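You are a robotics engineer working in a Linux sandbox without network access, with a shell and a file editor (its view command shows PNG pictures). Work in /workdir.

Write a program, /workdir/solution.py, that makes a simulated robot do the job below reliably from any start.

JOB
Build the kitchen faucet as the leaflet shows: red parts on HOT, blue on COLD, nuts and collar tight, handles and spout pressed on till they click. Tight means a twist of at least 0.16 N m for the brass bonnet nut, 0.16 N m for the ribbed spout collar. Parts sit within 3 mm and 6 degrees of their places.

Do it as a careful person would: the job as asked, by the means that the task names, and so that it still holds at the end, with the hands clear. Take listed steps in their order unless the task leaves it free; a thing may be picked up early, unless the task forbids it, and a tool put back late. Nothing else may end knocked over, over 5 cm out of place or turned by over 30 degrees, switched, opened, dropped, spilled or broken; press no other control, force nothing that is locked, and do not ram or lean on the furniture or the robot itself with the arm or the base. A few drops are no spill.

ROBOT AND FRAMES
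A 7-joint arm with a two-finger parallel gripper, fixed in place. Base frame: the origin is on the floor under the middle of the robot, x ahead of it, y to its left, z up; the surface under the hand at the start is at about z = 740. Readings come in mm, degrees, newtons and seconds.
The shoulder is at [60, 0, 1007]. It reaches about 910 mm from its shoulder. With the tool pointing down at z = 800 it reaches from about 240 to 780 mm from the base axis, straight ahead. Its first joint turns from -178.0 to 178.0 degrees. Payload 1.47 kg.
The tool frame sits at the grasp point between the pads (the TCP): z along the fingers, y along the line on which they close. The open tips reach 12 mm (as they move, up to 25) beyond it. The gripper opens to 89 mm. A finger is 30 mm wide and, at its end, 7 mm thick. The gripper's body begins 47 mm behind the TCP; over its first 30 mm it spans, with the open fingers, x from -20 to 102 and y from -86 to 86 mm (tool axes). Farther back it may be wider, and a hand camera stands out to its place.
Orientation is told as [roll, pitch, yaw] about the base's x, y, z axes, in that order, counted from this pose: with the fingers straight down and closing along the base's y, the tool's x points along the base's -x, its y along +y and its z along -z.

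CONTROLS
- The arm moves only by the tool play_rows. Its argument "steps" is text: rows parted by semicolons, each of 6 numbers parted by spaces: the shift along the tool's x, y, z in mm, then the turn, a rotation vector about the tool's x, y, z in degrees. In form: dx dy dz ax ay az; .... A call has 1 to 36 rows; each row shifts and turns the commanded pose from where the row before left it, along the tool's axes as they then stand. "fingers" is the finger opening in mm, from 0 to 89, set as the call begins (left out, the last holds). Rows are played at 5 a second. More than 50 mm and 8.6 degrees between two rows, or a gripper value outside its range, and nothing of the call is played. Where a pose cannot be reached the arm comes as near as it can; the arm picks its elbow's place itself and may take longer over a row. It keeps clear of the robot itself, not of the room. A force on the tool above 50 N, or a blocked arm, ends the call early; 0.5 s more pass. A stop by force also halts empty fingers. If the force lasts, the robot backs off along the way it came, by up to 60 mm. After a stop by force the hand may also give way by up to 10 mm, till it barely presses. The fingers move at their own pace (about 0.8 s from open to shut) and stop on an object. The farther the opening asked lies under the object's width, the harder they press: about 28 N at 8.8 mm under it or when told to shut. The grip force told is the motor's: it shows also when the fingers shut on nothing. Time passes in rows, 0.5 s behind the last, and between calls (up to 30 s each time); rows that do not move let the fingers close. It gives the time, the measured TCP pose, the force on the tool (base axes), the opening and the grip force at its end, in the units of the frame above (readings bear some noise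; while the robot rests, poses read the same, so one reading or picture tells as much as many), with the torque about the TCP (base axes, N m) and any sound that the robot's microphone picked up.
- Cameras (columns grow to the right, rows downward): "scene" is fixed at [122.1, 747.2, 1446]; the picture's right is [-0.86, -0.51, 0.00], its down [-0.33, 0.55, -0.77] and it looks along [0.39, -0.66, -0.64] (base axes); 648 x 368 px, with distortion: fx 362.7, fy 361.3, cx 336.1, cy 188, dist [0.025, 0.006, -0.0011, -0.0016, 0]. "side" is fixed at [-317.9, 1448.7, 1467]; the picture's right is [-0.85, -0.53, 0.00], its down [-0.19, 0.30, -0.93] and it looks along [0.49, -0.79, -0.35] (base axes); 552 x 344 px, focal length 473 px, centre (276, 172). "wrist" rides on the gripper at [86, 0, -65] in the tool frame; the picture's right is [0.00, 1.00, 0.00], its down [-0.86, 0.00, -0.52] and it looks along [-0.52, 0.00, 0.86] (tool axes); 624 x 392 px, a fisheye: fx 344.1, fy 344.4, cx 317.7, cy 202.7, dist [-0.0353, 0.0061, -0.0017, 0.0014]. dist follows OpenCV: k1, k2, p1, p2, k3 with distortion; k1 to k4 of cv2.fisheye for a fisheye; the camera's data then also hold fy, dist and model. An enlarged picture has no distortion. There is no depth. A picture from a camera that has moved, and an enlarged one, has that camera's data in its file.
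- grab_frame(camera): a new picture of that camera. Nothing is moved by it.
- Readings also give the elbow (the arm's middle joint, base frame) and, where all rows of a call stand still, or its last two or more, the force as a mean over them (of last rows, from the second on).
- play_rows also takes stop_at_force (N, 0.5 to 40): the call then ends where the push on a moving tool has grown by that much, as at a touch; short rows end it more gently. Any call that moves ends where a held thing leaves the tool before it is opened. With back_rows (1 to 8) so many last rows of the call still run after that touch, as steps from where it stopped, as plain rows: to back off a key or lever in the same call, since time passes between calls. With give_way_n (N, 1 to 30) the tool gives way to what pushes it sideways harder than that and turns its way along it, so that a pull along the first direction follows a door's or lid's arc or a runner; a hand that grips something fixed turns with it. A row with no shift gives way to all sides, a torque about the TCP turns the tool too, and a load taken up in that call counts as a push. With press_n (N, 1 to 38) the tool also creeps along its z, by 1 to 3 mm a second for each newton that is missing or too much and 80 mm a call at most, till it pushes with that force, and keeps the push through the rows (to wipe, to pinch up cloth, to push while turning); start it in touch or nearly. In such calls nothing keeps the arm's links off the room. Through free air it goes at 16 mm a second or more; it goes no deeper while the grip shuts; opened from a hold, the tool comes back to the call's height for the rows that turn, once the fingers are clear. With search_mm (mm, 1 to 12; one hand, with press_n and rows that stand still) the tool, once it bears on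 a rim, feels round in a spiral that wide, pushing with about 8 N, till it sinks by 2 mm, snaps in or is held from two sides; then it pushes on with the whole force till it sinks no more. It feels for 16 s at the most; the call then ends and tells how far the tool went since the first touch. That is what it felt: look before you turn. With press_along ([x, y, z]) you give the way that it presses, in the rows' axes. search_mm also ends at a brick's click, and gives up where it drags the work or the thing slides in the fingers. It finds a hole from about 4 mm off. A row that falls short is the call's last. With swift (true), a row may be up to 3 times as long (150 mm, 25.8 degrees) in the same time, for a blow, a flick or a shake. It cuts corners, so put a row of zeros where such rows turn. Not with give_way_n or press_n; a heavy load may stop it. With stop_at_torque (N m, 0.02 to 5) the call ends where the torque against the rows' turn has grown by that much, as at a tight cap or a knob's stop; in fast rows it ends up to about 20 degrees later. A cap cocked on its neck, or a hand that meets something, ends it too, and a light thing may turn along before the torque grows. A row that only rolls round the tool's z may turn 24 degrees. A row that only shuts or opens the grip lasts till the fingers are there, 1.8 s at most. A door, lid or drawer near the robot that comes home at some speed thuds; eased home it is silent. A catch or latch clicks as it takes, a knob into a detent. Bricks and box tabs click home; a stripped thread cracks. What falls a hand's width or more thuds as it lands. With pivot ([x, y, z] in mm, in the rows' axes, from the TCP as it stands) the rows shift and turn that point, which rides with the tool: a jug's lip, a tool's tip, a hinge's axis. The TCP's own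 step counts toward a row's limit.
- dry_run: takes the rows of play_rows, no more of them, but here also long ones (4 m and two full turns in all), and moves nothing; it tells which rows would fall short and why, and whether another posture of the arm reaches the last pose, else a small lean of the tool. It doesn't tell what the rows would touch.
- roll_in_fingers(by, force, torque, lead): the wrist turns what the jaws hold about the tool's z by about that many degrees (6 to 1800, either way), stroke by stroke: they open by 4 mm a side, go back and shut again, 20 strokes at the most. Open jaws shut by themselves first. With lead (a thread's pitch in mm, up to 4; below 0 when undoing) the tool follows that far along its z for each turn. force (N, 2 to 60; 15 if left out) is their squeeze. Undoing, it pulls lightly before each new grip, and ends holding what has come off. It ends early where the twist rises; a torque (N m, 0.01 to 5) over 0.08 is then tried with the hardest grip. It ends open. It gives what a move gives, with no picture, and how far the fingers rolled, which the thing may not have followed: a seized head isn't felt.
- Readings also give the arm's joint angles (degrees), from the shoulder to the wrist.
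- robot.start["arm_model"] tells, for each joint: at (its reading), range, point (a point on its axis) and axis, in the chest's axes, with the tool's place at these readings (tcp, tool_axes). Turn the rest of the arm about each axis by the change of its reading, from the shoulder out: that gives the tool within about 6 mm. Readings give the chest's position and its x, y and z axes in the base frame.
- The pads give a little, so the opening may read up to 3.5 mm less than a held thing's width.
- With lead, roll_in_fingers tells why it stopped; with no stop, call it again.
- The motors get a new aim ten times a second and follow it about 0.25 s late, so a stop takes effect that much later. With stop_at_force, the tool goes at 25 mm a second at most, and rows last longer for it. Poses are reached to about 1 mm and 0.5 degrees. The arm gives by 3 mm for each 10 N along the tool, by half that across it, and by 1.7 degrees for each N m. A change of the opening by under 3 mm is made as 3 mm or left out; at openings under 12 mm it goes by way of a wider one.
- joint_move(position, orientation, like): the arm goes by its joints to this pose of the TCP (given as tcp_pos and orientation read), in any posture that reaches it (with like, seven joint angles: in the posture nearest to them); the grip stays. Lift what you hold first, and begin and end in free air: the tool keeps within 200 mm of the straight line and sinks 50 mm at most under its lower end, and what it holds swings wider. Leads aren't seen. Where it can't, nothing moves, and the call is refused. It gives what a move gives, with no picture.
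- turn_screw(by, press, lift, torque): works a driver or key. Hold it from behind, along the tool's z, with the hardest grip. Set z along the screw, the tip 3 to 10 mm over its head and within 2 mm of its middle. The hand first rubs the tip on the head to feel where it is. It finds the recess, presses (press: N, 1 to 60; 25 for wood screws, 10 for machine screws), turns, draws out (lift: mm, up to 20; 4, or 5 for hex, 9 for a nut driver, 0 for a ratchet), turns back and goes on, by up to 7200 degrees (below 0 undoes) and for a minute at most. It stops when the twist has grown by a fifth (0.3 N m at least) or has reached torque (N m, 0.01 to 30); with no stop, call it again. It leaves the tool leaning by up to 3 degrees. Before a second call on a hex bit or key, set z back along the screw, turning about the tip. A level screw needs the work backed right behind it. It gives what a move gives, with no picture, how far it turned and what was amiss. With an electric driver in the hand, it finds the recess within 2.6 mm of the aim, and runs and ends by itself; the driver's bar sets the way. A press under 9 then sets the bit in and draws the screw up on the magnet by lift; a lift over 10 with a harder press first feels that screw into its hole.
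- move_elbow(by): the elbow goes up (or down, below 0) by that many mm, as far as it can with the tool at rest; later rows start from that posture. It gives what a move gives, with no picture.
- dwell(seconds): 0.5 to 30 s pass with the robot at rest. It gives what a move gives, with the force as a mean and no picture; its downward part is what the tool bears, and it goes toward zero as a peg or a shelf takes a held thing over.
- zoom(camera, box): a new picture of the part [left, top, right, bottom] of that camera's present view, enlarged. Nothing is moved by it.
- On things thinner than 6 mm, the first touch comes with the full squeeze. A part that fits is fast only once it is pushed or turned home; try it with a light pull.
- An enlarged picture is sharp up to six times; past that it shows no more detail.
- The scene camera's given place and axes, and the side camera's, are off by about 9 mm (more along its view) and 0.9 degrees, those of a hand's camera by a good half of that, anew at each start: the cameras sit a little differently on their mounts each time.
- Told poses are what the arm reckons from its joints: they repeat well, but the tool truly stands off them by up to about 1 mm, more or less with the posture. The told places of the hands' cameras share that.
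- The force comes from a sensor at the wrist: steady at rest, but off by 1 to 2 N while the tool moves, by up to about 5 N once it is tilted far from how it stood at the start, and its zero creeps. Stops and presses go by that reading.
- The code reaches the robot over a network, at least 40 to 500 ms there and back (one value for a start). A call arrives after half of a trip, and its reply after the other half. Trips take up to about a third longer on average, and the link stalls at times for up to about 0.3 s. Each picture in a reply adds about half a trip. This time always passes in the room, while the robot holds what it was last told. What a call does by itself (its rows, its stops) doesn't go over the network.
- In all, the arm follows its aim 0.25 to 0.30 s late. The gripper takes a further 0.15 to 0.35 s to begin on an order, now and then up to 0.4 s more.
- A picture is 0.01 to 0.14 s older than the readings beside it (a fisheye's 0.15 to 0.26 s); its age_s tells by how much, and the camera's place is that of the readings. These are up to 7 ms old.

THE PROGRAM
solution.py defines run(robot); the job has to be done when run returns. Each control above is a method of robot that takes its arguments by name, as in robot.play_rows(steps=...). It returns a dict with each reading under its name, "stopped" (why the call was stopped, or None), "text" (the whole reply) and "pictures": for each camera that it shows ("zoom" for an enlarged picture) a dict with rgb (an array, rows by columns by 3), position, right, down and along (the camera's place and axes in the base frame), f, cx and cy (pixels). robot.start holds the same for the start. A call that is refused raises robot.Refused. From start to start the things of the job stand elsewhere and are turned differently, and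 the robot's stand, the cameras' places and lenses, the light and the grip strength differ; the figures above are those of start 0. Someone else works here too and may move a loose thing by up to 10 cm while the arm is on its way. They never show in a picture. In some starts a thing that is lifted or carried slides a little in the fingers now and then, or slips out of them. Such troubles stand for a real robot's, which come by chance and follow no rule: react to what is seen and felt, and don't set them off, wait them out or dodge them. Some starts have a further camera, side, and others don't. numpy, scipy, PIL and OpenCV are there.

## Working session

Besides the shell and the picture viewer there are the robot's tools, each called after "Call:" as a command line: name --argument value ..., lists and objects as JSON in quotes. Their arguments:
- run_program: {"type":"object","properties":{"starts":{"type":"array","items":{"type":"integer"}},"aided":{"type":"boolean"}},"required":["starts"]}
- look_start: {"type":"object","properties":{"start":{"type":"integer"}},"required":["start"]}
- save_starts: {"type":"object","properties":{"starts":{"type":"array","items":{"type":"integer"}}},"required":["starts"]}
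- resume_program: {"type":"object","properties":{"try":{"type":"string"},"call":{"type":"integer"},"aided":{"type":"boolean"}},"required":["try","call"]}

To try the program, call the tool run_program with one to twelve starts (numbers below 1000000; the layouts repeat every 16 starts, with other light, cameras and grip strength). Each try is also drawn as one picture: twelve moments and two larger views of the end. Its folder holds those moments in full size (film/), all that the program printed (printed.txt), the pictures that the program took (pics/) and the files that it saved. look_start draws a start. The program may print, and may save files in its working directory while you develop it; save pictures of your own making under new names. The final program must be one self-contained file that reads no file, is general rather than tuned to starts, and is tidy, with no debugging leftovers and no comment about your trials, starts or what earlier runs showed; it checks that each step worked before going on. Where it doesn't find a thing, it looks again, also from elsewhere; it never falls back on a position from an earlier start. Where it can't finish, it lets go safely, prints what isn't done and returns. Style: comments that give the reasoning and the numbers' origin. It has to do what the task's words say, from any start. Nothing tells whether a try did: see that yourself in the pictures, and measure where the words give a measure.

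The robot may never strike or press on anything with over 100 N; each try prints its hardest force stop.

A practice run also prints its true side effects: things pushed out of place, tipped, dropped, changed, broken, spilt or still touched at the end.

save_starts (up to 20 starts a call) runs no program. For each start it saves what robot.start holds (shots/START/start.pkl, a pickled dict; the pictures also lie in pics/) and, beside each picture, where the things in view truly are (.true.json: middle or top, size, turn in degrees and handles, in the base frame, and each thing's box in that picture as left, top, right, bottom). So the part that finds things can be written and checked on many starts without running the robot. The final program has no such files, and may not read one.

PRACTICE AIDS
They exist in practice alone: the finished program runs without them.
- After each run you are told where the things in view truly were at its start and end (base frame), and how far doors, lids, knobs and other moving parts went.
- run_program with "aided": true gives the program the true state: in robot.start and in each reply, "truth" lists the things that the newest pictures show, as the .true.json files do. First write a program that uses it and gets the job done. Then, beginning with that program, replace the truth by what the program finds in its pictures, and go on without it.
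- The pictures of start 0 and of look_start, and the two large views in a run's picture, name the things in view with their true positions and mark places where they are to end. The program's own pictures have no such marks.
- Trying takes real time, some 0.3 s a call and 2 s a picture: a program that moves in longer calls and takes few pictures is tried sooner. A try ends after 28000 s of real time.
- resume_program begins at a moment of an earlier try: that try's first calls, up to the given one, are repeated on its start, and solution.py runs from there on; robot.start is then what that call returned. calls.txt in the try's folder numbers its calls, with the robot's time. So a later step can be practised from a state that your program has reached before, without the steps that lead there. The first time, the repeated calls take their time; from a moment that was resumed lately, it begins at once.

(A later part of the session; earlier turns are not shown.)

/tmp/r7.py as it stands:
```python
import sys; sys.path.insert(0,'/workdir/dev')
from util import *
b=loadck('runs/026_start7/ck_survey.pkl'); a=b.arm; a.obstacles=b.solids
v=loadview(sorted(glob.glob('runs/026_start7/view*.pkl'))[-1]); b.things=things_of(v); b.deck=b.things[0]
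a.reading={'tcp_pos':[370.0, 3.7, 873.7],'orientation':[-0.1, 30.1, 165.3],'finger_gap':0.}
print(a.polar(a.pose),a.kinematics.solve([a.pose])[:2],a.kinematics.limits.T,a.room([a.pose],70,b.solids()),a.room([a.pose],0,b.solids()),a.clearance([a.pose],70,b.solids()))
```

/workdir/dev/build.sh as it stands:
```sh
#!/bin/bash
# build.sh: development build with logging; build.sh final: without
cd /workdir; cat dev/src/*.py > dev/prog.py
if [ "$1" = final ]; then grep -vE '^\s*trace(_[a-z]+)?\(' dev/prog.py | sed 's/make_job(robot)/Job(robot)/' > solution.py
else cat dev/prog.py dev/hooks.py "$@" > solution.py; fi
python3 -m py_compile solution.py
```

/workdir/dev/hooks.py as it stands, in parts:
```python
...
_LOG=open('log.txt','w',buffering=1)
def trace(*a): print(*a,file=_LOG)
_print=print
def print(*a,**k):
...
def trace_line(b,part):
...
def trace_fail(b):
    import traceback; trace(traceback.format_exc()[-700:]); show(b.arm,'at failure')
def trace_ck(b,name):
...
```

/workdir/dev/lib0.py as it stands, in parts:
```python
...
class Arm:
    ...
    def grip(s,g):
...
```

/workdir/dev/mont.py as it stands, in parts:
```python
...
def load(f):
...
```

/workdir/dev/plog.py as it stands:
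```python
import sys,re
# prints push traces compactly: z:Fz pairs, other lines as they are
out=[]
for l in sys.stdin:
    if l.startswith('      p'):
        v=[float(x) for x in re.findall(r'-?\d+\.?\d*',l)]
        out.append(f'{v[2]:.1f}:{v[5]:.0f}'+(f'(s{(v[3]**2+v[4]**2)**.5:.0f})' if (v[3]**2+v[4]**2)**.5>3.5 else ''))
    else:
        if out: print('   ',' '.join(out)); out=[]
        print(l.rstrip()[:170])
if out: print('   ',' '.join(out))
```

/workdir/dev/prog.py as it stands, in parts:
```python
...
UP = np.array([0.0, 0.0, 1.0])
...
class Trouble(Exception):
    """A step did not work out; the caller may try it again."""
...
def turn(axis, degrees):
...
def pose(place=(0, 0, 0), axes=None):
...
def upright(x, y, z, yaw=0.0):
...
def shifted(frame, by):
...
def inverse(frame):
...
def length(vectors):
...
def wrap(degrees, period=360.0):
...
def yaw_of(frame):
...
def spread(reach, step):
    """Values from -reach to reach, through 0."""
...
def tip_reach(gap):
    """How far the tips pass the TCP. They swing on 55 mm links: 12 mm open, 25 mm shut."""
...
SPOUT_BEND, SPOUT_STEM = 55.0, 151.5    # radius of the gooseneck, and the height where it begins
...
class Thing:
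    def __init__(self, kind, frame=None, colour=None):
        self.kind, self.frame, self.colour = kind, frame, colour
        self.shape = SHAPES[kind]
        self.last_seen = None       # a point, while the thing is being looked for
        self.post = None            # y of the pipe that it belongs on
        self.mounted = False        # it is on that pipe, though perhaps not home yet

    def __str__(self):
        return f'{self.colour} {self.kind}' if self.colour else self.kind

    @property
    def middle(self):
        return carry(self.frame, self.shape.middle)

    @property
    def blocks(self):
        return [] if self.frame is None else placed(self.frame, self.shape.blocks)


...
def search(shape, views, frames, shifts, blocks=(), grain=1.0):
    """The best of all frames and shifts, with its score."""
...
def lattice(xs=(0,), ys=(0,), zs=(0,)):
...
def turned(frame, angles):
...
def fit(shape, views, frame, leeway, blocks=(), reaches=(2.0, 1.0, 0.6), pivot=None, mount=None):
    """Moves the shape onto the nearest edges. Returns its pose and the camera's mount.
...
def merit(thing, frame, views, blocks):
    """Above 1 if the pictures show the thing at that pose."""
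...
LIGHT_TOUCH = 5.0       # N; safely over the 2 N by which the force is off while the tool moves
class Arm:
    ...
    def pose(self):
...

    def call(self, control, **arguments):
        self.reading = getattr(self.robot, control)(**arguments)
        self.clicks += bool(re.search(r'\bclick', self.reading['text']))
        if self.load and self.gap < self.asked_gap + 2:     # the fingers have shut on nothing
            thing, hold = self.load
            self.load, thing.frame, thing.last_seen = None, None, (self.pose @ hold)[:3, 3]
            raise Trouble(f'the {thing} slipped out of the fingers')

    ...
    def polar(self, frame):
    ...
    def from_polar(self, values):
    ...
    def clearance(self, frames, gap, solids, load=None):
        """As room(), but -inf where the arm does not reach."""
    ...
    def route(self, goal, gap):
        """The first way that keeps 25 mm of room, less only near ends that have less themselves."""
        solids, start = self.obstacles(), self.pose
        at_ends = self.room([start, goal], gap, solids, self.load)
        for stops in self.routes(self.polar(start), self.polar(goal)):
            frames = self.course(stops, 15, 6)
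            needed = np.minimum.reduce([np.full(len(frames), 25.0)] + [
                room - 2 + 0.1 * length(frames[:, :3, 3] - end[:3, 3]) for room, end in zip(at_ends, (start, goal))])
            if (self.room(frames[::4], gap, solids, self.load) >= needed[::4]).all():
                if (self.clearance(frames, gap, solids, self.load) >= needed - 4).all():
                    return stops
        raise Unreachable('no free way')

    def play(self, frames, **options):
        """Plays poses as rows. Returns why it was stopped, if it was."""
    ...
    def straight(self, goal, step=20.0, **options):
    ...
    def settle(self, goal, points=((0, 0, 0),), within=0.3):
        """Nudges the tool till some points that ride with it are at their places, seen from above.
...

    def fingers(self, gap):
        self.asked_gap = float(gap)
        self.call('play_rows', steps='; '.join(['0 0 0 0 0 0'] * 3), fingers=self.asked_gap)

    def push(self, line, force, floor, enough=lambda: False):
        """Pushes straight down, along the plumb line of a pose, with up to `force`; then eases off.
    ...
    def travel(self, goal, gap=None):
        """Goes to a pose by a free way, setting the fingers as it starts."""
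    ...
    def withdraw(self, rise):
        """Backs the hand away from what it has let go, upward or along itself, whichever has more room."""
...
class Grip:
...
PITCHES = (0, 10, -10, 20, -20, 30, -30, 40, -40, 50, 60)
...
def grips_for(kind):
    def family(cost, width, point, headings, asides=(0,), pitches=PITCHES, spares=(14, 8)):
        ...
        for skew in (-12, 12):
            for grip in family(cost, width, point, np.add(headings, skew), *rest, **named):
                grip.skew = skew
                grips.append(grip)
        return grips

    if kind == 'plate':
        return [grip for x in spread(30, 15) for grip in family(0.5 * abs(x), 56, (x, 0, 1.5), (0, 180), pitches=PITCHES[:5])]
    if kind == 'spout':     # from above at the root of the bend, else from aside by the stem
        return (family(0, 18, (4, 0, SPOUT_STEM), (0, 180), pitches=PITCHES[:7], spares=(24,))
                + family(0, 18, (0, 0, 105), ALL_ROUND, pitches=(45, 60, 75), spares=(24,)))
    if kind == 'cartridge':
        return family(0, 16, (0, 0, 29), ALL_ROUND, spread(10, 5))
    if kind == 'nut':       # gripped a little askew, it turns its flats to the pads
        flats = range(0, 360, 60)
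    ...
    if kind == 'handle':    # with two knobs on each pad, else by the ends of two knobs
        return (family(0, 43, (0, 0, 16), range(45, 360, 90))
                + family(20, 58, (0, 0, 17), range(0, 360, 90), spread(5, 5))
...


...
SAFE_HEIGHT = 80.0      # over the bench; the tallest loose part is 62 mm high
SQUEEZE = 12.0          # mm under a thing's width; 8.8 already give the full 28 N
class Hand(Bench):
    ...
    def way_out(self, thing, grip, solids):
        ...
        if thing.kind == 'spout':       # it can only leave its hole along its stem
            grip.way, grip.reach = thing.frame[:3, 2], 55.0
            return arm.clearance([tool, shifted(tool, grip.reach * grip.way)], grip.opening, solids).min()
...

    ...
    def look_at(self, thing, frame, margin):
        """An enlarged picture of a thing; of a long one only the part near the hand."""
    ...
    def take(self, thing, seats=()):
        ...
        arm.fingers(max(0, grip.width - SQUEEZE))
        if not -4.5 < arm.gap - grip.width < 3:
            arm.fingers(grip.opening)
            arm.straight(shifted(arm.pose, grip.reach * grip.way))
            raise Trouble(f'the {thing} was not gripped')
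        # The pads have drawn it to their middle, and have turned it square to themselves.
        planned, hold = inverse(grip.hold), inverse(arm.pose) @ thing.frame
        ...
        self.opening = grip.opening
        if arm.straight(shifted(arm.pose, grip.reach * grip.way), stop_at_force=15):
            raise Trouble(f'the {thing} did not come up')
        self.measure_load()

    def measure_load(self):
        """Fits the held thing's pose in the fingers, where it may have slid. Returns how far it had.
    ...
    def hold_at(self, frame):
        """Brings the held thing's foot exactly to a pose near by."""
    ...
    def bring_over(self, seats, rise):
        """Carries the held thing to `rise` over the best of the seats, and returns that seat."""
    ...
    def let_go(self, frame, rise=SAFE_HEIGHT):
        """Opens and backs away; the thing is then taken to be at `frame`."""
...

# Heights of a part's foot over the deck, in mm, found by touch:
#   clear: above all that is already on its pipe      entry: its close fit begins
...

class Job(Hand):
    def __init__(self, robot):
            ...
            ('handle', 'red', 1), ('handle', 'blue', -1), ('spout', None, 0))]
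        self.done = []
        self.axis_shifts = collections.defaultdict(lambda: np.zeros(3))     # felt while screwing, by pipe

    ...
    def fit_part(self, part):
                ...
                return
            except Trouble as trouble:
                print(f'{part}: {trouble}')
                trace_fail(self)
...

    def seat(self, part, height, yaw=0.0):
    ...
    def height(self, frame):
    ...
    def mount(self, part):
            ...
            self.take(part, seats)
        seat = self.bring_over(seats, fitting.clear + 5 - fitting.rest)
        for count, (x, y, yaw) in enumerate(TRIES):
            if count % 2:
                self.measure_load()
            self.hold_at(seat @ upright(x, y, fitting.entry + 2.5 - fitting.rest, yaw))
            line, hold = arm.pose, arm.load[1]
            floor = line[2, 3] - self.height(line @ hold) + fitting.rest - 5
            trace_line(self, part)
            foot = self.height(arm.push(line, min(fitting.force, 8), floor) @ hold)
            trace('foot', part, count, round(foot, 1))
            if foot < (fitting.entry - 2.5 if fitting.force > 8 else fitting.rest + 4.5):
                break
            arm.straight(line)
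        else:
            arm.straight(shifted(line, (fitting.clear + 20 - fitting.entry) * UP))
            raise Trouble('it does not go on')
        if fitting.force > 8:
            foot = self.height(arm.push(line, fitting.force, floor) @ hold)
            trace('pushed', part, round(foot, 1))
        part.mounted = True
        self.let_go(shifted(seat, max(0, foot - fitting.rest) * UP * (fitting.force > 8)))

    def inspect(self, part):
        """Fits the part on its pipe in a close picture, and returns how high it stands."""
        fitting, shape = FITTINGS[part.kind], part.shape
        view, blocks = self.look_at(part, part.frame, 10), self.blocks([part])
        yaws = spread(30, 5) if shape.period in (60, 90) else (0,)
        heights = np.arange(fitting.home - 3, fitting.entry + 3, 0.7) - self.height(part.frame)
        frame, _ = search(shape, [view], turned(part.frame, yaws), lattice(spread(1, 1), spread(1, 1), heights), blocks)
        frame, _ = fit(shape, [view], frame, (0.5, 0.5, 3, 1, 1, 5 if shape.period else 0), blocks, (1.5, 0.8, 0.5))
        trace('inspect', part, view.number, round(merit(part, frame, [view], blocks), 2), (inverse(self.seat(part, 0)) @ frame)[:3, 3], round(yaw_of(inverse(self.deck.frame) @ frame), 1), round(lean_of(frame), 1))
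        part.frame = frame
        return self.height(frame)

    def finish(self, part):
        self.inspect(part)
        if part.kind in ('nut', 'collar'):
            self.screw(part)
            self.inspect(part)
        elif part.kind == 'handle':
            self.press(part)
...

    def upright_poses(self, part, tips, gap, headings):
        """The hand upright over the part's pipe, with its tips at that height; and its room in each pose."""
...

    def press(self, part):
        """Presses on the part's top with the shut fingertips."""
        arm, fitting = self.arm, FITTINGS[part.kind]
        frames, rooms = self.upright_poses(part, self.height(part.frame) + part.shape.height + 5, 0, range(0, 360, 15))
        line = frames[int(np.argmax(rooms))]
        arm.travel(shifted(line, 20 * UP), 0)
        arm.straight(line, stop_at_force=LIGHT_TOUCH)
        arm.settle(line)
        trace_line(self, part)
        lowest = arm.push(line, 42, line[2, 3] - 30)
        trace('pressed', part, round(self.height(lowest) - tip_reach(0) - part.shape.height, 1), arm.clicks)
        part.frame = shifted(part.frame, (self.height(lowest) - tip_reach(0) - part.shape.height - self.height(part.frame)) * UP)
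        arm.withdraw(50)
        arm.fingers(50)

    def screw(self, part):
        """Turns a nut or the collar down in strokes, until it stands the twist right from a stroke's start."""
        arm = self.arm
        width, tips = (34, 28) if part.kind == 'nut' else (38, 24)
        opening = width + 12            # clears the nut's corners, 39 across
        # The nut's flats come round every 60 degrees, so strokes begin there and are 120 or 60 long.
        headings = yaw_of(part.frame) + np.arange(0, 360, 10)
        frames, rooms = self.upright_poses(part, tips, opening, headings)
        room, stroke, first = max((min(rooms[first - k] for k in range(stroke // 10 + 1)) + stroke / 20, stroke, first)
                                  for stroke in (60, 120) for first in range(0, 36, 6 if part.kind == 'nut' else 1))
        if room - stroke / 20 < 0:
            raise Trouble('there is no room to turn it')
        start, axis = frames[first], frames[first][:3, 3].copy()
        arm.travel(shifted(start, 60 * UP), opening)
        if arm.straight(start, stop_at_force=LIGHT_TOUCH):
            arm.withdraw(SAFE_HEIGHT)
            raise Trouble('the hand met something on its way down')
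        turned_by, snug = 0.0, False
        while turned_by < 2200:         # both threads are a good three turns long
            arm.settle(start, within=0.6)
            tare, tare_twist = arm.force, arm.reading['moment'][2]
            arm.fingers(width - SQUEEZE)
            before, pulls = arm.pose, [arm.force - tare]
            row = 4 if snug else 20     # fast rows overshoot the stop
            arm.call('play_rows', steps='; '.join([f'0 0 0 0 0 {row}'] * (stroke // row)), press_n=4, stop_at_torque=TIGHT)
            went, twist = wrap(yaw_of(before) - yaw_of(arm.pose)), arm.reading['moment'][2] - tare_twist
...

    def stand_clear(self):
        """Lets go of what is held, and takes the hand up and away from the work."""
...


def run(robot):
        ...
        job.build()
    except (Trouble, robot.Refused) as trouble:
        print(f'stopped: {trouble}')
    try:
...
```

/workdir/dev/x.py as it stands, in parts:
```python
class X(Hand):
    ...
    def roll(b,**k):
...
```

```bash
cd /workdir && cat > dev/ed.py <<'E'
def sub(f,a,b):
    f='/workdir/dev/src/'+f+'.py'; s=open(f).read(); assert s.count(a)==1,(f,s.count(a),a); open(f,'w').write(s.replace(a,b))
def between(f,a,z,b):
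    f='/workdir/dev/src/'+f+'.py'; s=open(f).read(); assert s.count(a)==1,(f,s.count(a),a); i=s.index(a); j=s.index(z,i+1) if z else len(s); open(f,'w').write(s[:i]+b+s[j:])
E
python3 - <<'E'
import sys; sys.path.insert(0,'/workdir/dev')
from ed import *
sub('50_motion',"""        self.reading = getattr(self.robot, control)(**arguments)
        self.clicks += bool(re.search(r'\\bclick', self.reading['text']))
""","""        try:
            self.reading = getattr(self.robot, control)(**arguments)
        except self.robot.Refused as refusal:
            raise Trouble(f'{control} was refused: {refusal}') from refusal
        self.clicks += bool(re.search(r'^heard:.*(snap|click)', self.reading['text'], re.MULTILINE))
""")
sub('50_motion',"""                if (self.clearance(frames, gap, solids, self.load) >= needed - 4).all():
                    return stops
""","""                # The start itself may lie within the margin that plans keep from the joints' ends.
                away = length(frames[:, :3, 3] - start[:3, 3]) > 50
                rooms = self.clearance(frames, gap, solids, self.load)
                if not away.all():
                    rooms[~away] = self.room(frames[~away], gap, solids, self.load)
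                if (rooms >= needed - 4).all():
                    return stops
""")
sub('50_motion',"""    def fingers(self, gap):""","""    def roll(self, degrees, step=22.0, **options):
        \"\"\"Turns about the fingers' axis, clockwise as the hand sees it. Returns why it was stopped, if it was.\"\"\"
        rows = max(1, math.ceil(abs(degrees) / step))
        self.call('play_rows', steps='; '.join([f'0 0 0 0 0 {degrees / rows:.2f}'] * rows), **options)
        return self.reading['stopped']

    def fingers(self, gap):""")
sub('50_motion',"""    def call(self, control""","""    @property
    def twist(self):
        return self.reading['moment'][2]

    def call(self, control""")
sub('70_grips',"""    if kind == 'spout':     # from above at the root of the bend, else from aside by the stem
        return (family(0, 18, (4, 0, SPOUT_STEM), (0, 180), pitches=PITCHES[:7], spares=(24,))
""","""    if kind == 'spout':
        # Best from above, so deep that the palm is 4 mm over the bend: the pads slide at about
        # 25 N, and then the palm pushes on. Else at the root of the bend, or from aside by the stem.
        return (family(0, 18, (4, 0, SPOUT_STEM - 18), (0, 180), pitches=(0,), spares=(24,))
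                + family(30, 18, (4, 0, SPOUT_STEM), (0, 180), pitches=PITCHES[1:7], spares=(24,))
""")
sub('70_grips',"family(0, 43, (0, 0, 16)","family(0, 45, (0, 0, 16)")
sub('80_hand',"""        if not -4.5 < arm.gap - grip.width < 3:
            arm.fingers(grip.opening)
            arm.straight(shifted(arm.pose, grip.reach * grip.way))
            raise Trouble(f'the {thing} was not gripped')
""","""        free, gap = shifted(arm.pose, grip.reach * grip.way), arm.gap
        if not -4.5 < gap - grip.width < 3:
            arm.fingers(grip.opening)
            arm.straight(free)
            raise Trouble(f'the fingers stopped at {gap} mm, which is not the {thing}')
""")
sub('80_hand',"""        if arm.straight(shifted(arm.pose, grip.reach * grip.way), stop_at_force=15):
            raise Trouble(f'the {thing} did not come up')
        self.measure_load()
""","""        tare = arm.force
        for _ in range(3):              # a jolt in the fingers may end a lift too, but that does not last
            if not arm.straight(free, stop_at_force=15):
                self.measure_load()
                return
            trace('lift stopped', arm.reading['stopped'], arm.force - tare)
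            if length(arm.force - tare) > 10:
                break
        arm.straight(thing.frame @ grip.hold, stop_at_force=LIGHT_TOUCH)
        self.let_go(thing.frame)
        raise Trouble(f'the {thing} did not come up')
""")
between('90_job',"# Heights of a part's foot","class Job(","""# Heights of a part's foot over the deck, in mm, as felt and seen:
#   clear: above all that is already on its pipe        entry: its close fit begins
#   taken: a light push gets it this low only if it has entered
#   rest: it stays there when pushed on with `force`    home: finished
# yaws: how it may be turned against the deck.
Fitting = collections.namedtuple('Fitting', 'clear entry taken rest home force yaws')
ANY_YAW = range(0, 360, 30)
FITTINGS = {'plate': Fitting(36, 36, 3, -0.5, -0.5, 3, (90, 270)),
            'cartridge': Fitting(34, 34, 31.3, 7, 7, 26, ANY_YAW),
            'nut': Fitting(70, 44, 35.5, 29, 24.3, 6, ANY_YAW),
            'collar': Fitting(36, 36, 20, 16.3, 11.5, 6, ANY_YAW),
            'bell': Fitting(70, 46, 14, 11.3, 11.3, 6, ANY_YAW),
            'handle': Fitting(70, 70, 58, 52, 50.9, 12, range(0, 360, 90)),
            'spout': Fitting(45, 45, 18, 9, 8.5, 43, (180,))}

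# Where a part is tried next if it does not go in: x and y in mm, yaw in degrees.
# The closest fit, a nut on its cartridge, has 0.7 mm of play.
TRIES = [(0, 0, 0)] + [(*(radius * turn('z', angle)[:2, 0]), 0.3 * (-1) ** index)
                       for radius, angles in ((0.9, (0, 180, 90, 270)), (1.7, (45, 225, 135, 315)), (2.1, (0, 180, 90, 270)))
                       for index, angle in enumerate(angles)]

TIGHT = 0.27        # N m; well over the 0.16 asked, and under the 0.45 at which the pads slip on the collar
THREAD = 1080       # degrees from where a thread catches to its seat


""")
sub('90_job',"""        self.done = []
""","""        self.done, self.clicked = [], []
""")
between('90_job',"        seat = self.bring_over(seats, fitting.clear","    def upright_poses","""        seat = self.bring_over(seats, fitting.clear + 5 - fitting.rest)
        clicks = arm.clicks
        for count, (x, y, yaw) in enumerate(TRIES):
            if count % 2:
                self.measure_load()
            self.hold_at(seat @ upright(x, y, fitting.entry + 2.5 - fitting.rest, yaw))
            line, hold = arm.pose, arm.load[1]
            floor = line[2, 3] - self.height(line @ hold) + fitting.rest - 5
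            trace_line(self, part)
            foot = self.height(arm.push(line, min(fitting.force, 8), floor) @ hold)
            trace('foot', part, count, round(foot, 1))
            if foot < fitting.taken:
                break
            arm.straight(line)
        else:
            arm.straight(shifted(line, (fitting.clear + 20 - fitting.entry) * UP))
            raise Trouble('it does not go on')
        if fitting.force > 8:
            slide = 25 if part.kind == 'spout' else 0       # till the palm bears on its bend
            foot = self.height(arm.push(line, fitting.force, floor - slide, lambda: arm.clicks > clicks) @ hold)
            trace('pushed', part, round(foot, 1), arm.clicks - clicks)
        if arm.clicks > clicks:
            self.clicked.append(part)
        part.mounted = True
        self.let_go(shifted(seat, max(0, foot - fitting.rest) * UP))

    def inspect(self, part):
        \"\"\"Fits the part on its pipe in a close picture. Returns how far over its home it stands.

        Where the picture is unclear, what was felt last stands.
        \"\"\"
        fitting, shape = FITTINGS[part.kind], part.shape
        view, blocks = self.look_at(part, part.frame, 10), self.blocks([part])
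        yaws = spread(30, 5) if shape.period in (60, 90) else (0,)
        heights = np.arange(fitting.home - 3, fitting.entry + 3, 0.7) - self.height(part.frame)
        frame, _ = search(shape, [view], turned(part.frame, yaws), lattice(spread(1, 1), spread(1, 1), heights), blocks)
        frame, _ = fit(shape, [view], frame, (0.5, 0.5, 3, 0, 0, 5 if shape.period else 0), blocks, (1.5, 0.8, 0.5))
        trace('inspect', part, view.number, round(merit(part, frame, [view], blocks), 2), (inverse(self.seat(part, 0)) @ frame)[:3, 3], round(yaw_of(inverse(self.deck.frame) @ frame), 1))
        if merit(part, frame, [view], blocks) > 0.75:
            part.frame = shifted(pose(self.seat(part, 0)[:3, 3], frame[:3, :3]), self.height(frame) * UP)
        return self.height(part.frame) - fitting.home

    def finish(self, part):
        \"\"\"Gets a mounted part home, and checks that it is there.\"\"\"
        over = self.inspect(part)
        if part.kind in ('nut', 'collar'):
            self.screw(part)
            over = self.inspect(part)
        elif part.kind == 'cartridge' and over > 1.5 or part.kind == 'handle' and part not in self.clicked:
            self.press(part)
            over = self.inspect(part)
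        if part.kind in ('handle', 'spout') and part not in self.clicked:
            problem = 'it has not clicked'
        elif over > 2.5 and part not in self.clicked:
            problem = f'it stands {over:.0f} mm too high'
        else:
            return
        # It is taken up and set on anew, unless its thread has caught.
        part.mounted = part.kind in ('nut', 'collar') and self.height(part.frame) < FITTINGS[part.kind].taken
        raise Trouble(problem)

""")
between('90_job',"    def press(self, part):","    def stand_clear","""    def press(self, part):
        \"\"\"Presses on the part's top with the shut fingertips.\"\"\"
        arm, clicks = self.arm, self.arm.clicks
        frames, rooms = self.upright_poses(part, self.height(part.frame) + part.shape.height + 5, 0, range(0, 360, 15))
        line = frames[int(np.argmax(rooms))]
        arm.travel(shifted(line, 20 * UP), 0)
        arm.straight(line, stop_at_force=LIGHT_TOUCH)
        arm.settle(line)
        trace_line(self, part)
        foot = self.height(arm.push(line, 43, line[2, 3] - 35, lambda: arm.clicks > clicks)) - tip_reach(0) - part.shape.height
        trace('pressed', part, round(foot, 1), arm.clicks - clicks)
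        part.frame = shifted(part.frame, (foot - self.height(part.frame)) * UP)
        if arm.clicks > clicks:
            self.clicked.append(part)
        arm.withdraw(50)
        arm.fingers(50)

    def screw(self, part):
        \"\"\"Turns a nut or the collar down in strokes, until it stands the full twist.\"\"\"
        arm = self.arm
        width, tips = (34, 28) if part.kind == 'nut' else (38, 24)
        opening = width + 12            # clears the nut's corners, 39 across
        # The nut's flats come round every 60 degrees, so strokes begin there and are a multiple of that.
        headings = yaw_of(part.frame) + np.arange(0, 360, 10)
        frames, rooms = self.upright_poses(part, tips, opening, headings)
        room, stroke, first = max((min(rooms[first - k] for k in range(stroke // 10 + 2)) + stroke / 30, stroke, first)
                                  for stroke in (60, 120, 180) for first in range(0, 36, 6 if part.kind == 'nut' else 1))
        if room - stroke / 30 < 0:
            raise Trouble('there is no room to turn it')
        start, axis = frames[first], frames[first][:3, 3].copy()
        arm.travel(shifted(start, 60 * UP), opening)
        if arm.straight(start, stop_at_force=LIGHT_TOUCH):
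            arm.withdraw(SAFE_HEIGHT)
            raise Trouble('the hand met something on its way down')
        turned_by, tight = 0.0, False
        while not tight and turned_by < 2 * THREAD:
            arm.settle(start, within=0.6)
            tare, tare_twist = arm.force, arm.twist
            arm.fingers(width - SQUEEZE)
            before, pull = arm.pose, arm.force - tare
            stopped = arm.roll(stroke, 20, press_n=4, stop_at_torque=TIGHT) or arm.twist - tare_twist > TIGHT / 2
            # The part's pull on the fingers tells where its axis truly is.
            pull = 0.06 * (pull + arm.force - tare) + 0.25 * (before + arm.pose - 2 * start)[:3, 3]
            trace('stroke', stroke, round(arm.twist - tare_twist, 2), arm.gap, arm.force - tare, (arm.pose - start)[:3, 3], stopped)
            tight = bool(stopped) and self.tighten(tare_twist)
            went = wrap(arm.polar(before)[3] - arm.polar(arm.pose)[3] - stroke / 2) + stroke / 2
            arm.fingers(opening)
            turned_by += max(went, 30)
            if not tight:
                start = shifted(start, np.clip(pull, -0.7, 0.7) * (1, 1, 0) * (not stopped))
                if stopped and part.kind == 'nut':      # the flats now stand otherwise
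                    start = pose(start[:3, 3], turn('z', -wrap(went, 60)) @ start[:3, :3])
                arm.roll(arm.polar(arm.pose)[3] - arm.polar(start)[3])
        trace('screwed', part, round(turned_by), start[:3, 3] - axis)
        self.axis_shifts[part.post] += 0.7 * (start[:3, 3] - axis)
        arm.withdraw(SAFE_HEIGHT)
        if not tight:
            raise Trouble('it does not get tight')
        part.frame = shifted(part.frame, (FITTINGS[part.kind].home - self.height(part.frame)) * UP * (turned_by > 0.9 * THREAD))

    def tighten(self, tare):
        \"\"\"Twists on in small steps, till the full twist is read at rest.

        A fast stroke springs back from its stop, which may undo the thread a little.
        \"\"\"
        arm, twists = self.arm, []
        for _ in range(10):
            twists.append(arm.twist - tare)
            if twists[-1] >= TIGHT:
                break
            arm.roll(min(2.0, 0.7 + 4 * (TIGHT - twists[-1])))      # pads and wrist give 5 to 14 degrees for each N m
        trace('tighten', np.array(twists), arm.gap)
        return twists[-1] > 0.8 * TIGHT

""")
sub('90_job',"""    except (Trouble, robot.Refused) as trouble:
        print(f'stopped""","""    except Trouble as trouble:
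        print(f'stopped""")
sub('90_job',"""    except (Trouble, robot.Refused) as trouble:
        print(f'could not""","""    except Trouble as trouble:
        print(f'could not""")
E
sed -i "s/if 'as much as was asked' not in l/XX/" dev/hooks.py
python3 - <<'E'
s=open('/workdir/dev/hooks.py').read()
s=s.replace("def trace(*a): print(*a,file=_LOG)","def trace(*a):\n    if not (a[0]=='grip' and a[-1] is None): print(*a,file=_LOG)")
s=s.replace("trace(traceback.format_exc()[-700:])","trace('   ',' < '.join(f.name for f in traceback.extract_tb(__import__('sys').exc_info()[2])[::-1]))")
open('/workdir/dev/hooks.py','w').write(s)
E
dev/build.sh; python3 /tmp/r7.py; cat >> /tmp/r7.py <<'E'
print(len(a.route(a.from_polar([400,0,1130,0,0,0])[0],89)))
E
python3 /tmp/r7.py | tail -1; grep -h '##' runs/026_start*/log.txt | grep -v snap | cut -c1-250 | sed 's/.*gap//' | sort | uniq -c | sort -rn | head
```

```text
[310.12   0.69 873.7  -15.39  30.1    0.1 ] (array([[ -0.24, -42.35,   0.  , 180.  , -28.91,  14.78,  40.65]]), array([False])) [[-175. -116. -175.   -3. -175.  -95. -175.]
 [ 175.  118.  175.  181.  175.  178.  175.]] [77.87] [79.94] [-inf]
2
      8  0.0 
      7  56.8 
      1  56.3 
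      1  15.8 
```

```bash
cd /workdir && python3 - <<'E'
import sys; sys.path.insert(0,'/workdir/dev')
from ed import *
sub('80_hand',"thing.frame[:3, 2], 55.0","thing.frame[:3, 2], 75.0")
E
dev/build.sh
```

```text
(no output)
```

Call:
run_program --starts '[32,35,37,38,39,40,41,42,43,44,45,46]' --aided true

```text
start 32: the program ran to its end; ended at 1264 s after 772 calls; force stops 0; side effects: none; picture: runs/028_start32/film.png
truly, at the start (base frame, mm): chrome deck plate middle [433.0, 167.0, 746.0], turned -82.0 degrees; red valve cartridge middle [355.0, 69.0, 771.0], turned -26.0 degrees; chrome bell cover middle [376.0, 374.0, 758.0], turned -144.0 degrees; blue valve cartridge middle [613.0, -22.0, 771.0], turned 2.0 degrees; chrome bell cover middle [564.0, 414.0, 758.0], turned -172.0 degrees; brass bonnet nut middle [372.0, 450.0, 747.0], turned -173.0 degrees; brass bonnet nut middle [479.0, 376.0, 747.0], turned 36.0 degrees; red cross handle middle [457.0, -76.0, 756.0], turned -117.0 degrees; blue cross handle middle [418.0, -211.0, 756.0], turned 146.0 degrees; ribbed spout collar middle [609.0, 314.0, 755.0], turned -47.0 degrees; gooseneck spout middle [560.0, -172.0, 847.0], turned 0.0 degrees
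truly, at the end (base frame, mm): chrome deck plate middle [530.0, 110.0, 826.0], turned -90.0 degrees; red valve cartridge middle [530.0, 212.0, 859.0], turned -25.0 degrees; chrome bell cover middle [530.0, 7.0, 850.0], turned 156.0 degrees; chrome bell cover middle [531.0, 212.0, 850.0], turned -173.0 degrees; brass bonnet nut middle [530.0, 8.0, 852.0], turned 146.0 degrees; brass bonnet nut middle [530.0, 211.0, 852.0], turned -8.0 degrees; red cross handle middle [530.0, 211.0, 887.0], turned -7.0 degrees; blue cross handle middle [530.0, 8.0, 887.0], turned -90.0 degrees; ribbed spout collar middle [530.0, 110.0, 848.0], turned -75.0 degrees; gooseneck spout middle [476.0, 109.0, 936.0], turned -89.0 degrees
the faucet is built

start 35: the program ran to its end; ended at 1119 s after 751 calls; force stops 0; side effects: none; picture: runs/028_start35/film.png
truly, at the start (base frame, mm): chrome deck plate middle [410.0, -289.0, 746.0], turned -127.0 degrees; red valve cartridge middle [460.0, -668.0, 771.0], turned -45.0 degrees; chrome bell cover middle [689.0, -88.0, 758.0], turned -1.0 degrees; blue valve cartridge middle [368.0, -452.0, 771.0], turned -87.0 degrees; chrome bell cover middle [568.0, -191.0, 758.0], turned 34.0 degrees; brass bonnet nut middle [881.0, -274.0, 747.0], turned 130.0 degrees; brass bonnet nut middle [771.0, -159.0, 747.0], turned 147.0 degrees; red cross handle middle [204.0, -472.0, 756.0], turned -13.0 degrees; blue cross handle middle [297.0, -529.0, 756.0], turned -118.0 degrees; ribbed spout collar middle [716.0, -288.0, 755.0], turned 2.0 degrees; gooseneck spout middle [345.0, -588.0, 847.0], turned -45.0 degrees
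truly, at the end (base frame, mm): chrome deck plate middle [523.0, -368.0, 826.0], turned -135.0 degrees; red valve cartridge middle [595.0, -296.0, 859.0], turned 14.0 degrees; chrome bell cover middle [595.0, -296.0, 850.0], turned -30.0 degrees; blue valve cartridge middle [451.0, -439.0, 859.0], turned -177.0 degrees; chrome bell cover middle [452.0, -440.0, 850.0], turned 5.0 degrees; brass bonnet nut middle [451.0, -440.0, 852.0], turned 117.0 degrees; brass bonnet nut middle [595.0, -296.0, 852.0], turned 130.0 degrees; red cross handle middle [595.0, -296.0, 887.0], turned 45.0 degrees; blue cross handle middle [451.0, -440.0, 887.0], turned 135.0 degrees; ribbed spout collar middle [523.0, -368.0, 848.0], turned -29.0 degrees; gooseneck spout middle [485.0, -330.0, 936.0], turned -135.0 degrees
the faucet is built

start 37: the program ran to its end; ended at 1035 s after 706 calls; force stops 0; side effects: none; picture: runs/028_start37/film.png
truly, at the start (base frame, mm): chrome deck plate middle [215.0, 293.0, 746.0], turned 133.0 degrees; red valve cartridge middle [409.0, 233.0, 771.0], turned 27.0 degrees; chrome bell cover middle [270.0, 669.0, 758.0], turned -164.0 degrees; blue valve cartridge middle [277.0, 361.0, 771.0], turned 104.0 degrees; chrome bell cover middle [167.0, 479.0, 758.0], turned -39.0 degrees; brass bonnet nut middle [62.0, 492.0, 747.0], turned 146.0 degrees; brass bonnet nut middle [104.0, 429.0, 747.0], turned -41.0 degrees; red cross handle middle [446.0, 38.0, 756.0], turned -21.0 degrees; blue cross handle middle [588.0, 104.0, 756.0], turned 122.0 degrees; ribbed spout collar middle [111.0, 528.0, 755.0], turned 127.0 degrees; gooseneck spout middle [624.0, 169.0, 847.0], turned 45.0 degrees; steel panel cover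 middle [-23.0, 638.0, 764.0], turned -45.0 degrees; green ground bar middle [92.0, 714.0, 755.0], turned -45.0 degrees; cable grommet middle [99.0, 778.0, 754.0], turned -45.0 degrees
truly, at the end (base frame, mm): chrome deck plate middle [403.0, 347.0, 826.0], turned 135.0 degrees; red valve cartridge middle [331.0, 418.0, 859.0], turned 29.0 degrees; chrome bell cover middle [332.0, 417.0, 850.0], turned -164.0 degrees; blue valve cartridge middle [475.0, 275.0, 859.0], turned -77.0 degrees; chrome bell cover middle [475.0, 275.0, 850.0], turned -99.0 degrees; brass bonnet nut middle [475.0, 275.0, 852.0], turned 13.0 degrees; brass bonnet nut middle [331.0, 418.0, 852.0], turned -105.0 degrees; red cross handle middle [331.0, 418.0, 887.0], turned 45.0 degrees; blue cross handle middle [475.0, 275.0, 887.0], turned 135.0 degrees; ribbed spout collar middle [403.0, 347.0, 848.0], turned 99.0 degrees; gooseneck spout middle [365.0, 308.0, 936.0], turned -45.0 degrees
the faucet is built

start 38: the program ran to its end; ended at 354 s after 214 calls; force stops 0; side effects: none; picture: runs/028_start38/film.png
truly, at the start (base frame, mm): chrome deck plate middle [293.0, 425.0, 746.0], turned -18.0 degrees; red valve cartridge middle [410.0, 243.0, 771.0], turned 175.0 degrees; chrome bell cover middle [37.0, 588.0, 758.0], turned -64.0 degrees; chrome bell cover middle [194.0, 637.0, 758.0], turned -102.0 degrees; brass bonnet nut middle [135.0, 561.0, 747.0], turned 178.0 degrees; brass bonnet nut middle [184.0, 796.0, 747.0], turned -156.0 degrees; red cross handle middle [564.0, 239.0, 756.0], turned 175.0 degrees; blue cross handle middle [650.0, 414.0, 756.0], turned 108.0 degrees; ribbed spout collar middle [357.0, 650.0, 755.0], turned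 -82.0 degrees; gooseneck spout middle [624.0, 310.0, 847.0], turned 45.0 degrees
truly, at the end (base frame, mm): chrome deck plate middle [190.0, 433.0, 746.0], turned -45.0 degrees; red valve cartridge middle [410.0, 243.0, 771.0], turned 175.0 degrees; chrome bell cover middle [37.0, 588.0, 758.0], turned -64.0 degrees; blue valve cartridge middle [536.0, 473.0, 771.0], turned 70.0 degrees; chrome bell cover middle [194.0, 637.0, 758.0], turned -102.0 degrees; brass bonnet nut middle [135.0, 561.0, 747.0], turned 178.0 degrees; brass bonnet nut middle [184.0, 796.0, 747.0], turned -156.0 degrees; red cross handle middle [564.0, 239.0, 756.0], turned 175.0 degrees; blue cross handle middle [650.0, 414.0, 756.0], turned 108.0 degrees; ribbed spout collar middle [357.0, 650.0, 755.0], turned -82.0 degrees; gooseneck spout middle [624.0, 310.0, 847.0], turned 45.0 degrees
plate: the hand met something on its way to the plate
plate: the plate slipped out of the fingers
plate: the arm fell short
plate: the arm fell short
plate: play_rows was refused: row 1 steps farther than a row can; nothing moved
plate: the arm fell short
plate: play_rows was refused: row 1 steps farther than a row can; nothing moved
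plate: the arm fell short
stopped: the arm fell short
not done: plate, red cartridge, blue cartridge, nut, nut, collar, bell, bell, red handle, blue handle, spout

start 39: the program ran to its end; ended at 1199 s after 806 calls; force stops 0; side effects: none; picture: runs/028_start39/film.png
truly, at the start (base frame, mm): chrome deck plate middle [439.0, 2.0, 746.0], turned -91.0 degrees; red valve cartridge middle [705.0, -227.0, 771.0], turned -52.0 degrees; chrome bell cover middle [586.0, 260.0, 758.0], turned -56.0 degrees; blue valve cartridge middle [659.0, -199.0, 771.0], turned -45.0 degrees; chrome bell cover middle [449.0, 353.0, 758.0], turned -97.0 degrees; brass bonnet nut middle [429.0, 271.0, 747.0], turned 173.0 degrees; brass bonnet nut middle [481.0, 207.0, 747.0], turned -143.0 degrees; red cross handle middle [357.0, -285.0, 756.0], turned 147.0 degrees; blue cross handle middle [481.0, -253.0, 756.0], turned -8.0 degrees; gooseneck spout middle [560.0, -272.0, 847.0], turned 0.0 degrees; steel panel cover middle [435.0, 517.0, 764.0], turned -90.0 degrees
truly, at the end (base frame, mm): chrome deck plate middle [529.0, 10.0, 826.0], turned 90.0 degrees; red valve cartridge middle [530.0, 112.0, 859.0], turned -22.0 degrees; chrome bell cover middle [530.0, 111.0, 850.0], turned -55.0 degrees; chrome bell cover middle [530.0, -92.0, 850.0], turned -158.0 degrees; brass bonnet nut middle [530.0, 111.0, 852.0], turned 89.0 degrees; brass bonnet nut middle [530.0, -92.0, 852.0], turned 150.0 degrees; red cross handle middle [530.0, 111.0, 887.0], turned -90.0 degrees; blue cross handle middle [530.0, -92.0, 887.0], turned 90.0 degrees; ribbed spout collar middle [530.0, 10.0, 848.0], turned -58.0 degrees; gooseneck spout middle [476.0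, 9.0, 936.0], turned -89.0 degrees
the faucet is built

start 40: the program ran to its end; ended at 1061 s after 782 calls; force stops 0; side effects: none; picture: runs/028_start40/film.png
truly, at the start (base frame, mm): chrome deck plate middle [277.0, 360.0, 746.0], turned -46.0 degrees; red valve cartridge middle [521.0, 227.0, 771.0], turned -147.0 degrees; chrome bell cover middle [246.0, 505.0, 758.0], turned 150.0 degrees; blue valve cartridge middle [472.0, 240.0, 771.0], turned -60.0 degrees; chrome bell cover middle [228.0, 641.0, 758.0], turned -149.0 degrees; brass bonnet nut middle [128.0, 466.0, 747.0], turned 119.0 degrees; brass bonnet nut middle [419.0, 664.0, 747.0], turned -32.0 degrees; red cross handle middle [520.0, 29.0, 756.0], turned -147.0 degrees; blue cross handle middle [608.0, 155.0, 756.0], turned 99.0 degrees; ribbed spout collar middle [357.0, 610.0, 755.0], turned 24.0 degrees; gooseneck spout middle [659.0, 204.0, 847.0], turned 45.0 degrees
truly, at the end (base frame, mm): chrome deck plate middle [438.0, 382.0, 826.0], turned -45.0 degrees; chrome bell cover middle [367.0, 454.0, 850.0], turned 121.0 degrees; blue valve cartridge middle [510.0, 310.0, 859.0], turned -60.0 degrees; chrome bell cover middle [510.0, 311.0, 850.0], turned -179.0 degrees; brass bonnet nut middle [510.0, 310.0, 853.0], turned 77.0 degrees; brass bonnet nut middle [366.0, 454.0, 852.0], turned -105.0 degrees; red cross handle middle [366.0, 454.0, 887.0], turned -45.0 degrees; blue cross handle middle [510.0, 310.0, 887.0], turned 45.0 degrees; ribbed spout collar middle [438.0, 382.0, 848.0], turned -5.0 degrees; gooseneck spout middle [403.0, 341.0, 936.0], turned -40.0 degrees
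nut: the fingers stopped at 22.0 mm, which is not the nut
the faucet is built

start 41: the program ran to its end; ended at 1089 s after 728 calls; force stops 0; side effects: none; picture: runs/028_start41/film.png
truly, at the start (base frame, mm): chrome deck plate middle [283.0, 378.0, 746.0], turned -35.0 degrees; red valve cartridge middle [331.0, 217.0, 771.0], turned -160.0 degrees; chrome bell cover middle [200.0, 617.0, 758.0], turned 134.0 degrees; blue valve cartridge middle [452.0, 107.0, 771.0], turned -156.0 degrees; chrome bell cover middle [151.0, 691.0, 758.0], turned -1.0 degrees; brass bonnet nut middle [143.0, 582.0, 747.0], turned -38.0 degrees; brass bonnet nut middle [484.0, 477.0, 747.0], turned -169.0 degrees; red cross handle middle [497.0, 160.0, 756.0], turned -81.0 degrees; blue cross handle middle [644.0, 330.0, 756.0], turned 6.0 degrees; ribbed spout collar middle [315.0, 632.0, 755.0], turned -108.0 degrees; gooseneck spout middle [588.0, 274.0, 847.0], turned 45.0 degrees; faucet leaflet middle [502.0, 685.0, 873.0], turned -47.0 degrees
truly, at the end (base frame, mm): chrome deck plate middle [369.0, 453.0, 826.0], turned -45.0 degrees; red valve cartridge middle [296.0, 524.0, 859.0], turned -130.0 degrees; chrome bell cover middle [296.0, 525.0, 850.0], turned 135.0 degrees; blue valve cartridge middle [439.0, 381.0, 859.0], turned -126.0 degrees; chrome bell cover middle [439.0, 380.0, 850.0], turned -31.0 degrees; brass bonnet nut middle [296.0, 524.0, 852.0], turned -16.0 degrees; red cross handle middle [296.0, 524.0, 887.0], turned -45.0 degrees; blue cross handle middle [440.0, 381.0, 887.0], turned 45.0 degrees; ribbed spout collar middle [368.0, 453.0, 848.0], turned -108.0 degrees; gooseneck spout middle [330.0, 414.0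, 936.0], turned -44.0 degrees
the faucet is built

start 42: the program ran to its end; ended at 1189 s after 839 calls; force stops 0; side effects: none; picture: runs/028_start42/film.png
truly, at the start (base frame, mm): chrome deck plate middle [455.0, 124.0, 746.0], turned -24.0 degrees; red valve cartridge middle [755.0, 114.0, 771.0], turned -104.0 degrees; chrome bell cover middle [449.0, 421.0, 758.0], turned -166.0 degrees; blue valve cartridge middle [750.0, -68.0, 771.0], turned 166.0 degrees; chrome bell cover middle [256.0, 308.0, 758.0], turned 93.0 degrees; brass bonnet nut middle [308.0, 243.0, 747.0], turned 175.0 degrees; brass bonnet nut middle [562.0, 327.0, 747.0], turned 101.0 degrees; red cross handle middle [691.0, -123.0, 756.0], turned 19.0 degrees; blue cross handle middle [605.0, 12.0, 756.0], turned -12.0 degrees; ribbed spout collar middle [398.0, 366.0, 755.0], turned 52.0 degrees; gooseneck spout middle [800.0, -8.0, 847.0], turned 45.0 degrees
truly, at the end (base frame, mm): chrome deck plate middle [579.0, 170.0, 826.0], turned -45.0 degrees; chrome bell cover middle [508.0, 242.0, 850.0], turned 164.0 degrees; blue valve cartridge middle [651.0, 98.0, 859.0], turned -165.0 degrees; chrome bell cover middle [651.0, 98.0, 850.0], turned 31.0 degrees; brass bonnet nut middle [652.0, 98.0, 852.0], turned 149.0 degrees; brass bonnet nut middle [508.0, 242.0, 853.0], turned 48.0 degrees; red cross handle middle [508.0, 242.0, 887.0], turned 45.0 degrees; blue cross handle middle [652.0, 98.0, 887.0], turned 135.0 degrees; ribbed spout collar middle [580.0, 170.0, 848.0], turned 24.0 degrees; gooseneck spout middle [809.0, 1.0, 846.0], turned 56.0 degrees
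plate: the hand met something on its way to the plate
blue handle: the fingers stopped at 30.8 mm, which is not the blue handle
blue handle: the fingers stopped at 32.9 mm, which is not the blue handle
spout: the hand met something on its way to the spout
spout: the arm fell short
spout: the arm fell short
spout: the arm fell short
spout: the arm fell short
spout: the arm fell short
spout: the arm fell short
spout: the arm fell short
stopped: the arm fell short
not done: spout

start 43: the program ran to its end; ended at 1231 s after 804 calls; force stops 0; side effects: none; picture: runs/028_start43/film.png
truly, at the start (base frame, mm): chrome deck plate middle [415.0, 186.0, 746.0], turned -91.0 degrees; red valve cartridge middle [515.0, -146.0, 771.0], turned -110.0 degrees; chrome bell cover middle [363.0, 388.0, 758.0], turned 148.0 degrees; blue valve cartridge middle [694.0, -133.0, 771.0], turned -164.0 degrees; chrome bell cover middle [603.0, 523.0, 758.0], turned 9.0 degrees; brass bonnet nut middle [635.0, 443.0, 747.0], turned -43.0 degrees; brass bonnet nut middle [391.0, 462.0, 747.0], turned -104.0 degrees; red cross handle middle [347.0, -141.0, 756.0], turned -161.0 degrees; blue cross handle middle [357.0, -10.0, 756.0], turned -125.0 degrees; ribbed spout collar middle [566.0, 395.0, 755.0], turned 140.0 degrees; gooseneck spout middle [560.0, -122.0, 847.0], turned 0.0 degrees
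truly, at the end (base frame, mm): chrome deck plate middle [529.0, 159.0, 826.0], turned -90.0 degrees; red valve cartridge middle [530.0, 262.0, 859.0], turned 69.0 degrees; chrome bell cover middle [530.0, 58.0, 850.0], turned 88.0 degrees; chrome bell cover middle [530.0, 261.0, 850.0], turned 2.0 degrees; brass bonnet nut middle [530.0, 58.0, 852.0], turned -90.0 degrees; brass bonnet nut middle [530.0, 261.0, 853.0], turned -119.0 degrees; red cross handle middle [530.0, 261.0, 887.0], turned -90.0 degrees; blue cross handle middle [530.0, 58.0, 887.0], turned 0.0 degrees; ribbed spout collar middle [530.0, 160.0, 848.0], turned 106.0 degrees; gooseneck spout middle [476.0, 159.0, 936.0], turned -89.0 degrees
the faucet is built

start 44: the program ran to its end; ended at 232 s after 97 calls; force stops 0; side effects: none; picture: runs/028_start44/film.png
truly, at the start (base frame, mm): chrome deck plate middle [315.0, 346.0, 746.0], turned 139.0 degrees; red valve cartridge middle [657.0, 455.0, 771.0], turned -115.0 degrees; chrome bell cover middle [111.0, 565.0, 758.0], turned -169.0 degrees; blue valve cartridge middle [385.0, 191.0, 771.0], turned -179.0 degrees; chrome bell cover middle [216.0, 743.0, 758.0], turned 107.0 degrees; brass bonnet nut middle [163.0, 472.0, 747.0], turned 128.0 degrees; brass bonnet nut middle [174.0, 632.0, 747.0], turned -139.0 degrees; red cross handle middle [449.0, 162.0, 756.0], turned -60.0 degrees; blue cross handle middle [541.0, 228.0, 756.0], turned -52.0 degrees; ribbed spout collar middle [54.0, 617.0, 755.0], turned -81.0 degrees; gooseneck spout middle [588.0, 275.0, 847.0], turned 45.0 degrees
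truly, at the end (base frame, mm): chrome deck plate middle [315.0, 346.0, 746.0], turned 139.0 degrees; red valve cartridge middle [657.0, 455.0, 771.0], turned -115.0 degrees; chrome bell cover middle [111.0, 565.0, 758.0], turned -169.0 degrees; blue valve cartridge middle [385.0, 191.0, 771.0], turned -179.0 degrees; chrome bell cover middle [216.0, 743.0, 758.0], turned 107.0 degrees; brass bonnet nut middle [163.0, 472.0, 747.0], turned 128.0 degrees; brass bonnet nut middle [174.0, 632.0, 747.0], turned -139.0 degrees; red cross handle middle [449.0, 162.0, 756.0], turned -60.0 degrees; blue cross handle middle [541.0, 228.0, 756.0], turned -52.0 degrees; ribbed spout collar middle [54.0, 617.0, 755.0], turned -81.0 degrees; gooseneck spout middle [588.0, 275.0, 847.0], turned 45.0 degrees
stopped: not found: bell, red handle, blue handle
not done: plate, red cartridge, blue cartridge, nut, nut, collar, bell, bell, red handle, blue handle, spout

start 45: the program ran to its end; ended at 507 s after 403 calls; force stops 0; side effects: none; picture: runs/028_start45/film.png
truly, at the start (base frame, mm): chrome deck plate middle [509.0, 40.0, 746.0], turned -117.0 degrees; red valve cartridge middle [426.0, -117.0, 771.0], turned 117.0 degrees; chrome bell cover middle [702.0, 442.0, 758.0], turned 143.0 degrees; blue valve cartridge middle [722.0, -166.0, 771.0], turned 69.0 degrees; chrome bell cover middle [470.0, 265.0, 758.0], turned -42.0 degrees; brass bonnet nut middle [554.0, 388.0, 747.0], turned -31.0 degrees; brass bonnet nut middle [544.0, 212.0, 747.0], turned 85.0 degrees; red cross handle middle [486.0, -235.0, 756.0], turned -90.0 degrees; blue cross handle middle [591.0, -227.0, 756.0], turned 28.0 degrees; ribbed spout collar middle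 [620.0, 306.0, 755.0], turned 57.0 degrees; gooseneck spout middle [660.0, -222.0, 847.0], turned 0.0 degrees
truly, at the end (base frame, mm): chrome deck plate middle [456.0, 154.0, 766.0], turned -90.0 degrees; red valve cartridge middle [426.0, -117.0, 771.0], turned 117.0 degrees; chrome bell cover middle [702.0, 442.0, 758.0], turned 143.0 degrees; blue valve cartridge middle [722.0, -166.0, 771.0], turned 69.0 degrees; chrome bell cover middle [470.0, 266.0, 758.0], turned -42.0 degrees; brass bonnet nut middle [554.0, 388.0, 747.0], turned -31.0 degrees; brass bonnet nut middle [544.0, 212.0, 747.0], turned 85.0 degrees; red cross handle middle [486.0, -235.0, 756.0], turned -90.0 degrees; blue cross handle middle [591.0, -227.0, 756.0], turned 28.0 degrees; ribbed spout collar middle [620.0, 306.0, 755.0], turned 57.0 degrees; gooseneck spout middle [660.0, -222.0, 847.0], turned 0.0 degrees
plate: the arm fell short
plate: it does not go on
plate: the arm fell short
plate: the arm fell short
plate: the arm fell short
plate: the arm fell short
plate: the arm fell short
plate: the arm fell short
stopped: the arm fell short
not done: plate, red cartridge, blue cartridge, nut, nut, collar, bell, bell, red handle, blue handle, spout

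start 46: the program ran to its end; ended at 149 s after 68 calls; force stops 0; side effects: none; picture: runs/028_start46/film.png
truly, at the start (base frame, mm): chrome deck plate middle [448.0, 312.0, 746.0], turned 133.0 degrees; red valve cartridge middle [687.0, 141.0, 771.0], turned -4.0 degrees; chrome bell cover middle [233.0, 471.0, 758.0], turned 168.0 degrees; blue valve cartridge middle [449.0, 216.0, 771.0], turned 174.0 degrees; chrome bell cover middle [163.0, 539.0, 758.0], turned 119.0 degrees; brass bonnet nut middle [298.0, 339.0, 747.0], turned 167.0 degrees; brass bonnet nut middle [276.0, 641.0, 747.0], turned 132.0 degrees; red cross handle middle [565.0, 121.0, 756.0], turned -78.0 degrees; blue cross handle middle [786.0, 347.0, 756.0], turned 21.0 degrees; ribbed spout collar middle [309.0, 501.0, 755.0], turned -68.0 degrees; gooseneck spout middle [694.0, 239.0, 847.0], turned 45.0 degrees
truly, at the end (base frame, mm): chrome deck plate middle [448.0, 312.0, 746.0], turned 133.0 degrees; red valve cartridge middle [687.0, 141.0, 771.0], turned -4.0 degrees; chrome bell cover middle [233.0, 471.0, 758.0], turned 168.0 degrees; blue valve cartridge middle [449.0, 216.0, 771.0], turned 174.0 degrees; chrome bell cover middle [163.0, 539.0, 758.0], turned 119.0 degrees; brass bonnet nut middle [298.0, 339.0, 747.0], turned 167.0 degrees; brass bonnet nut middle [276.0, 641.0, 747.0], turned 132.0 degrees; red cross handle middle [565.0, 121.0, 756.0], turned -78.0 degrees; blue cross handle middle [786.0, 347.0, 756.0], turned 21.0 degrees; ribbed spout collar middle [309.0, 501.0, 755.0], turned -68.0 degrees; gooseneck spout middle [694.0, 239.0, 847.0], turned 45.0 degrees
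stopped: the arm fell short
could not stand clear: the arm fell short
not done: plate, red cartridge, blue cartridge, nut, nut, collar, bell, bell, red handle, blue handle, spout
```

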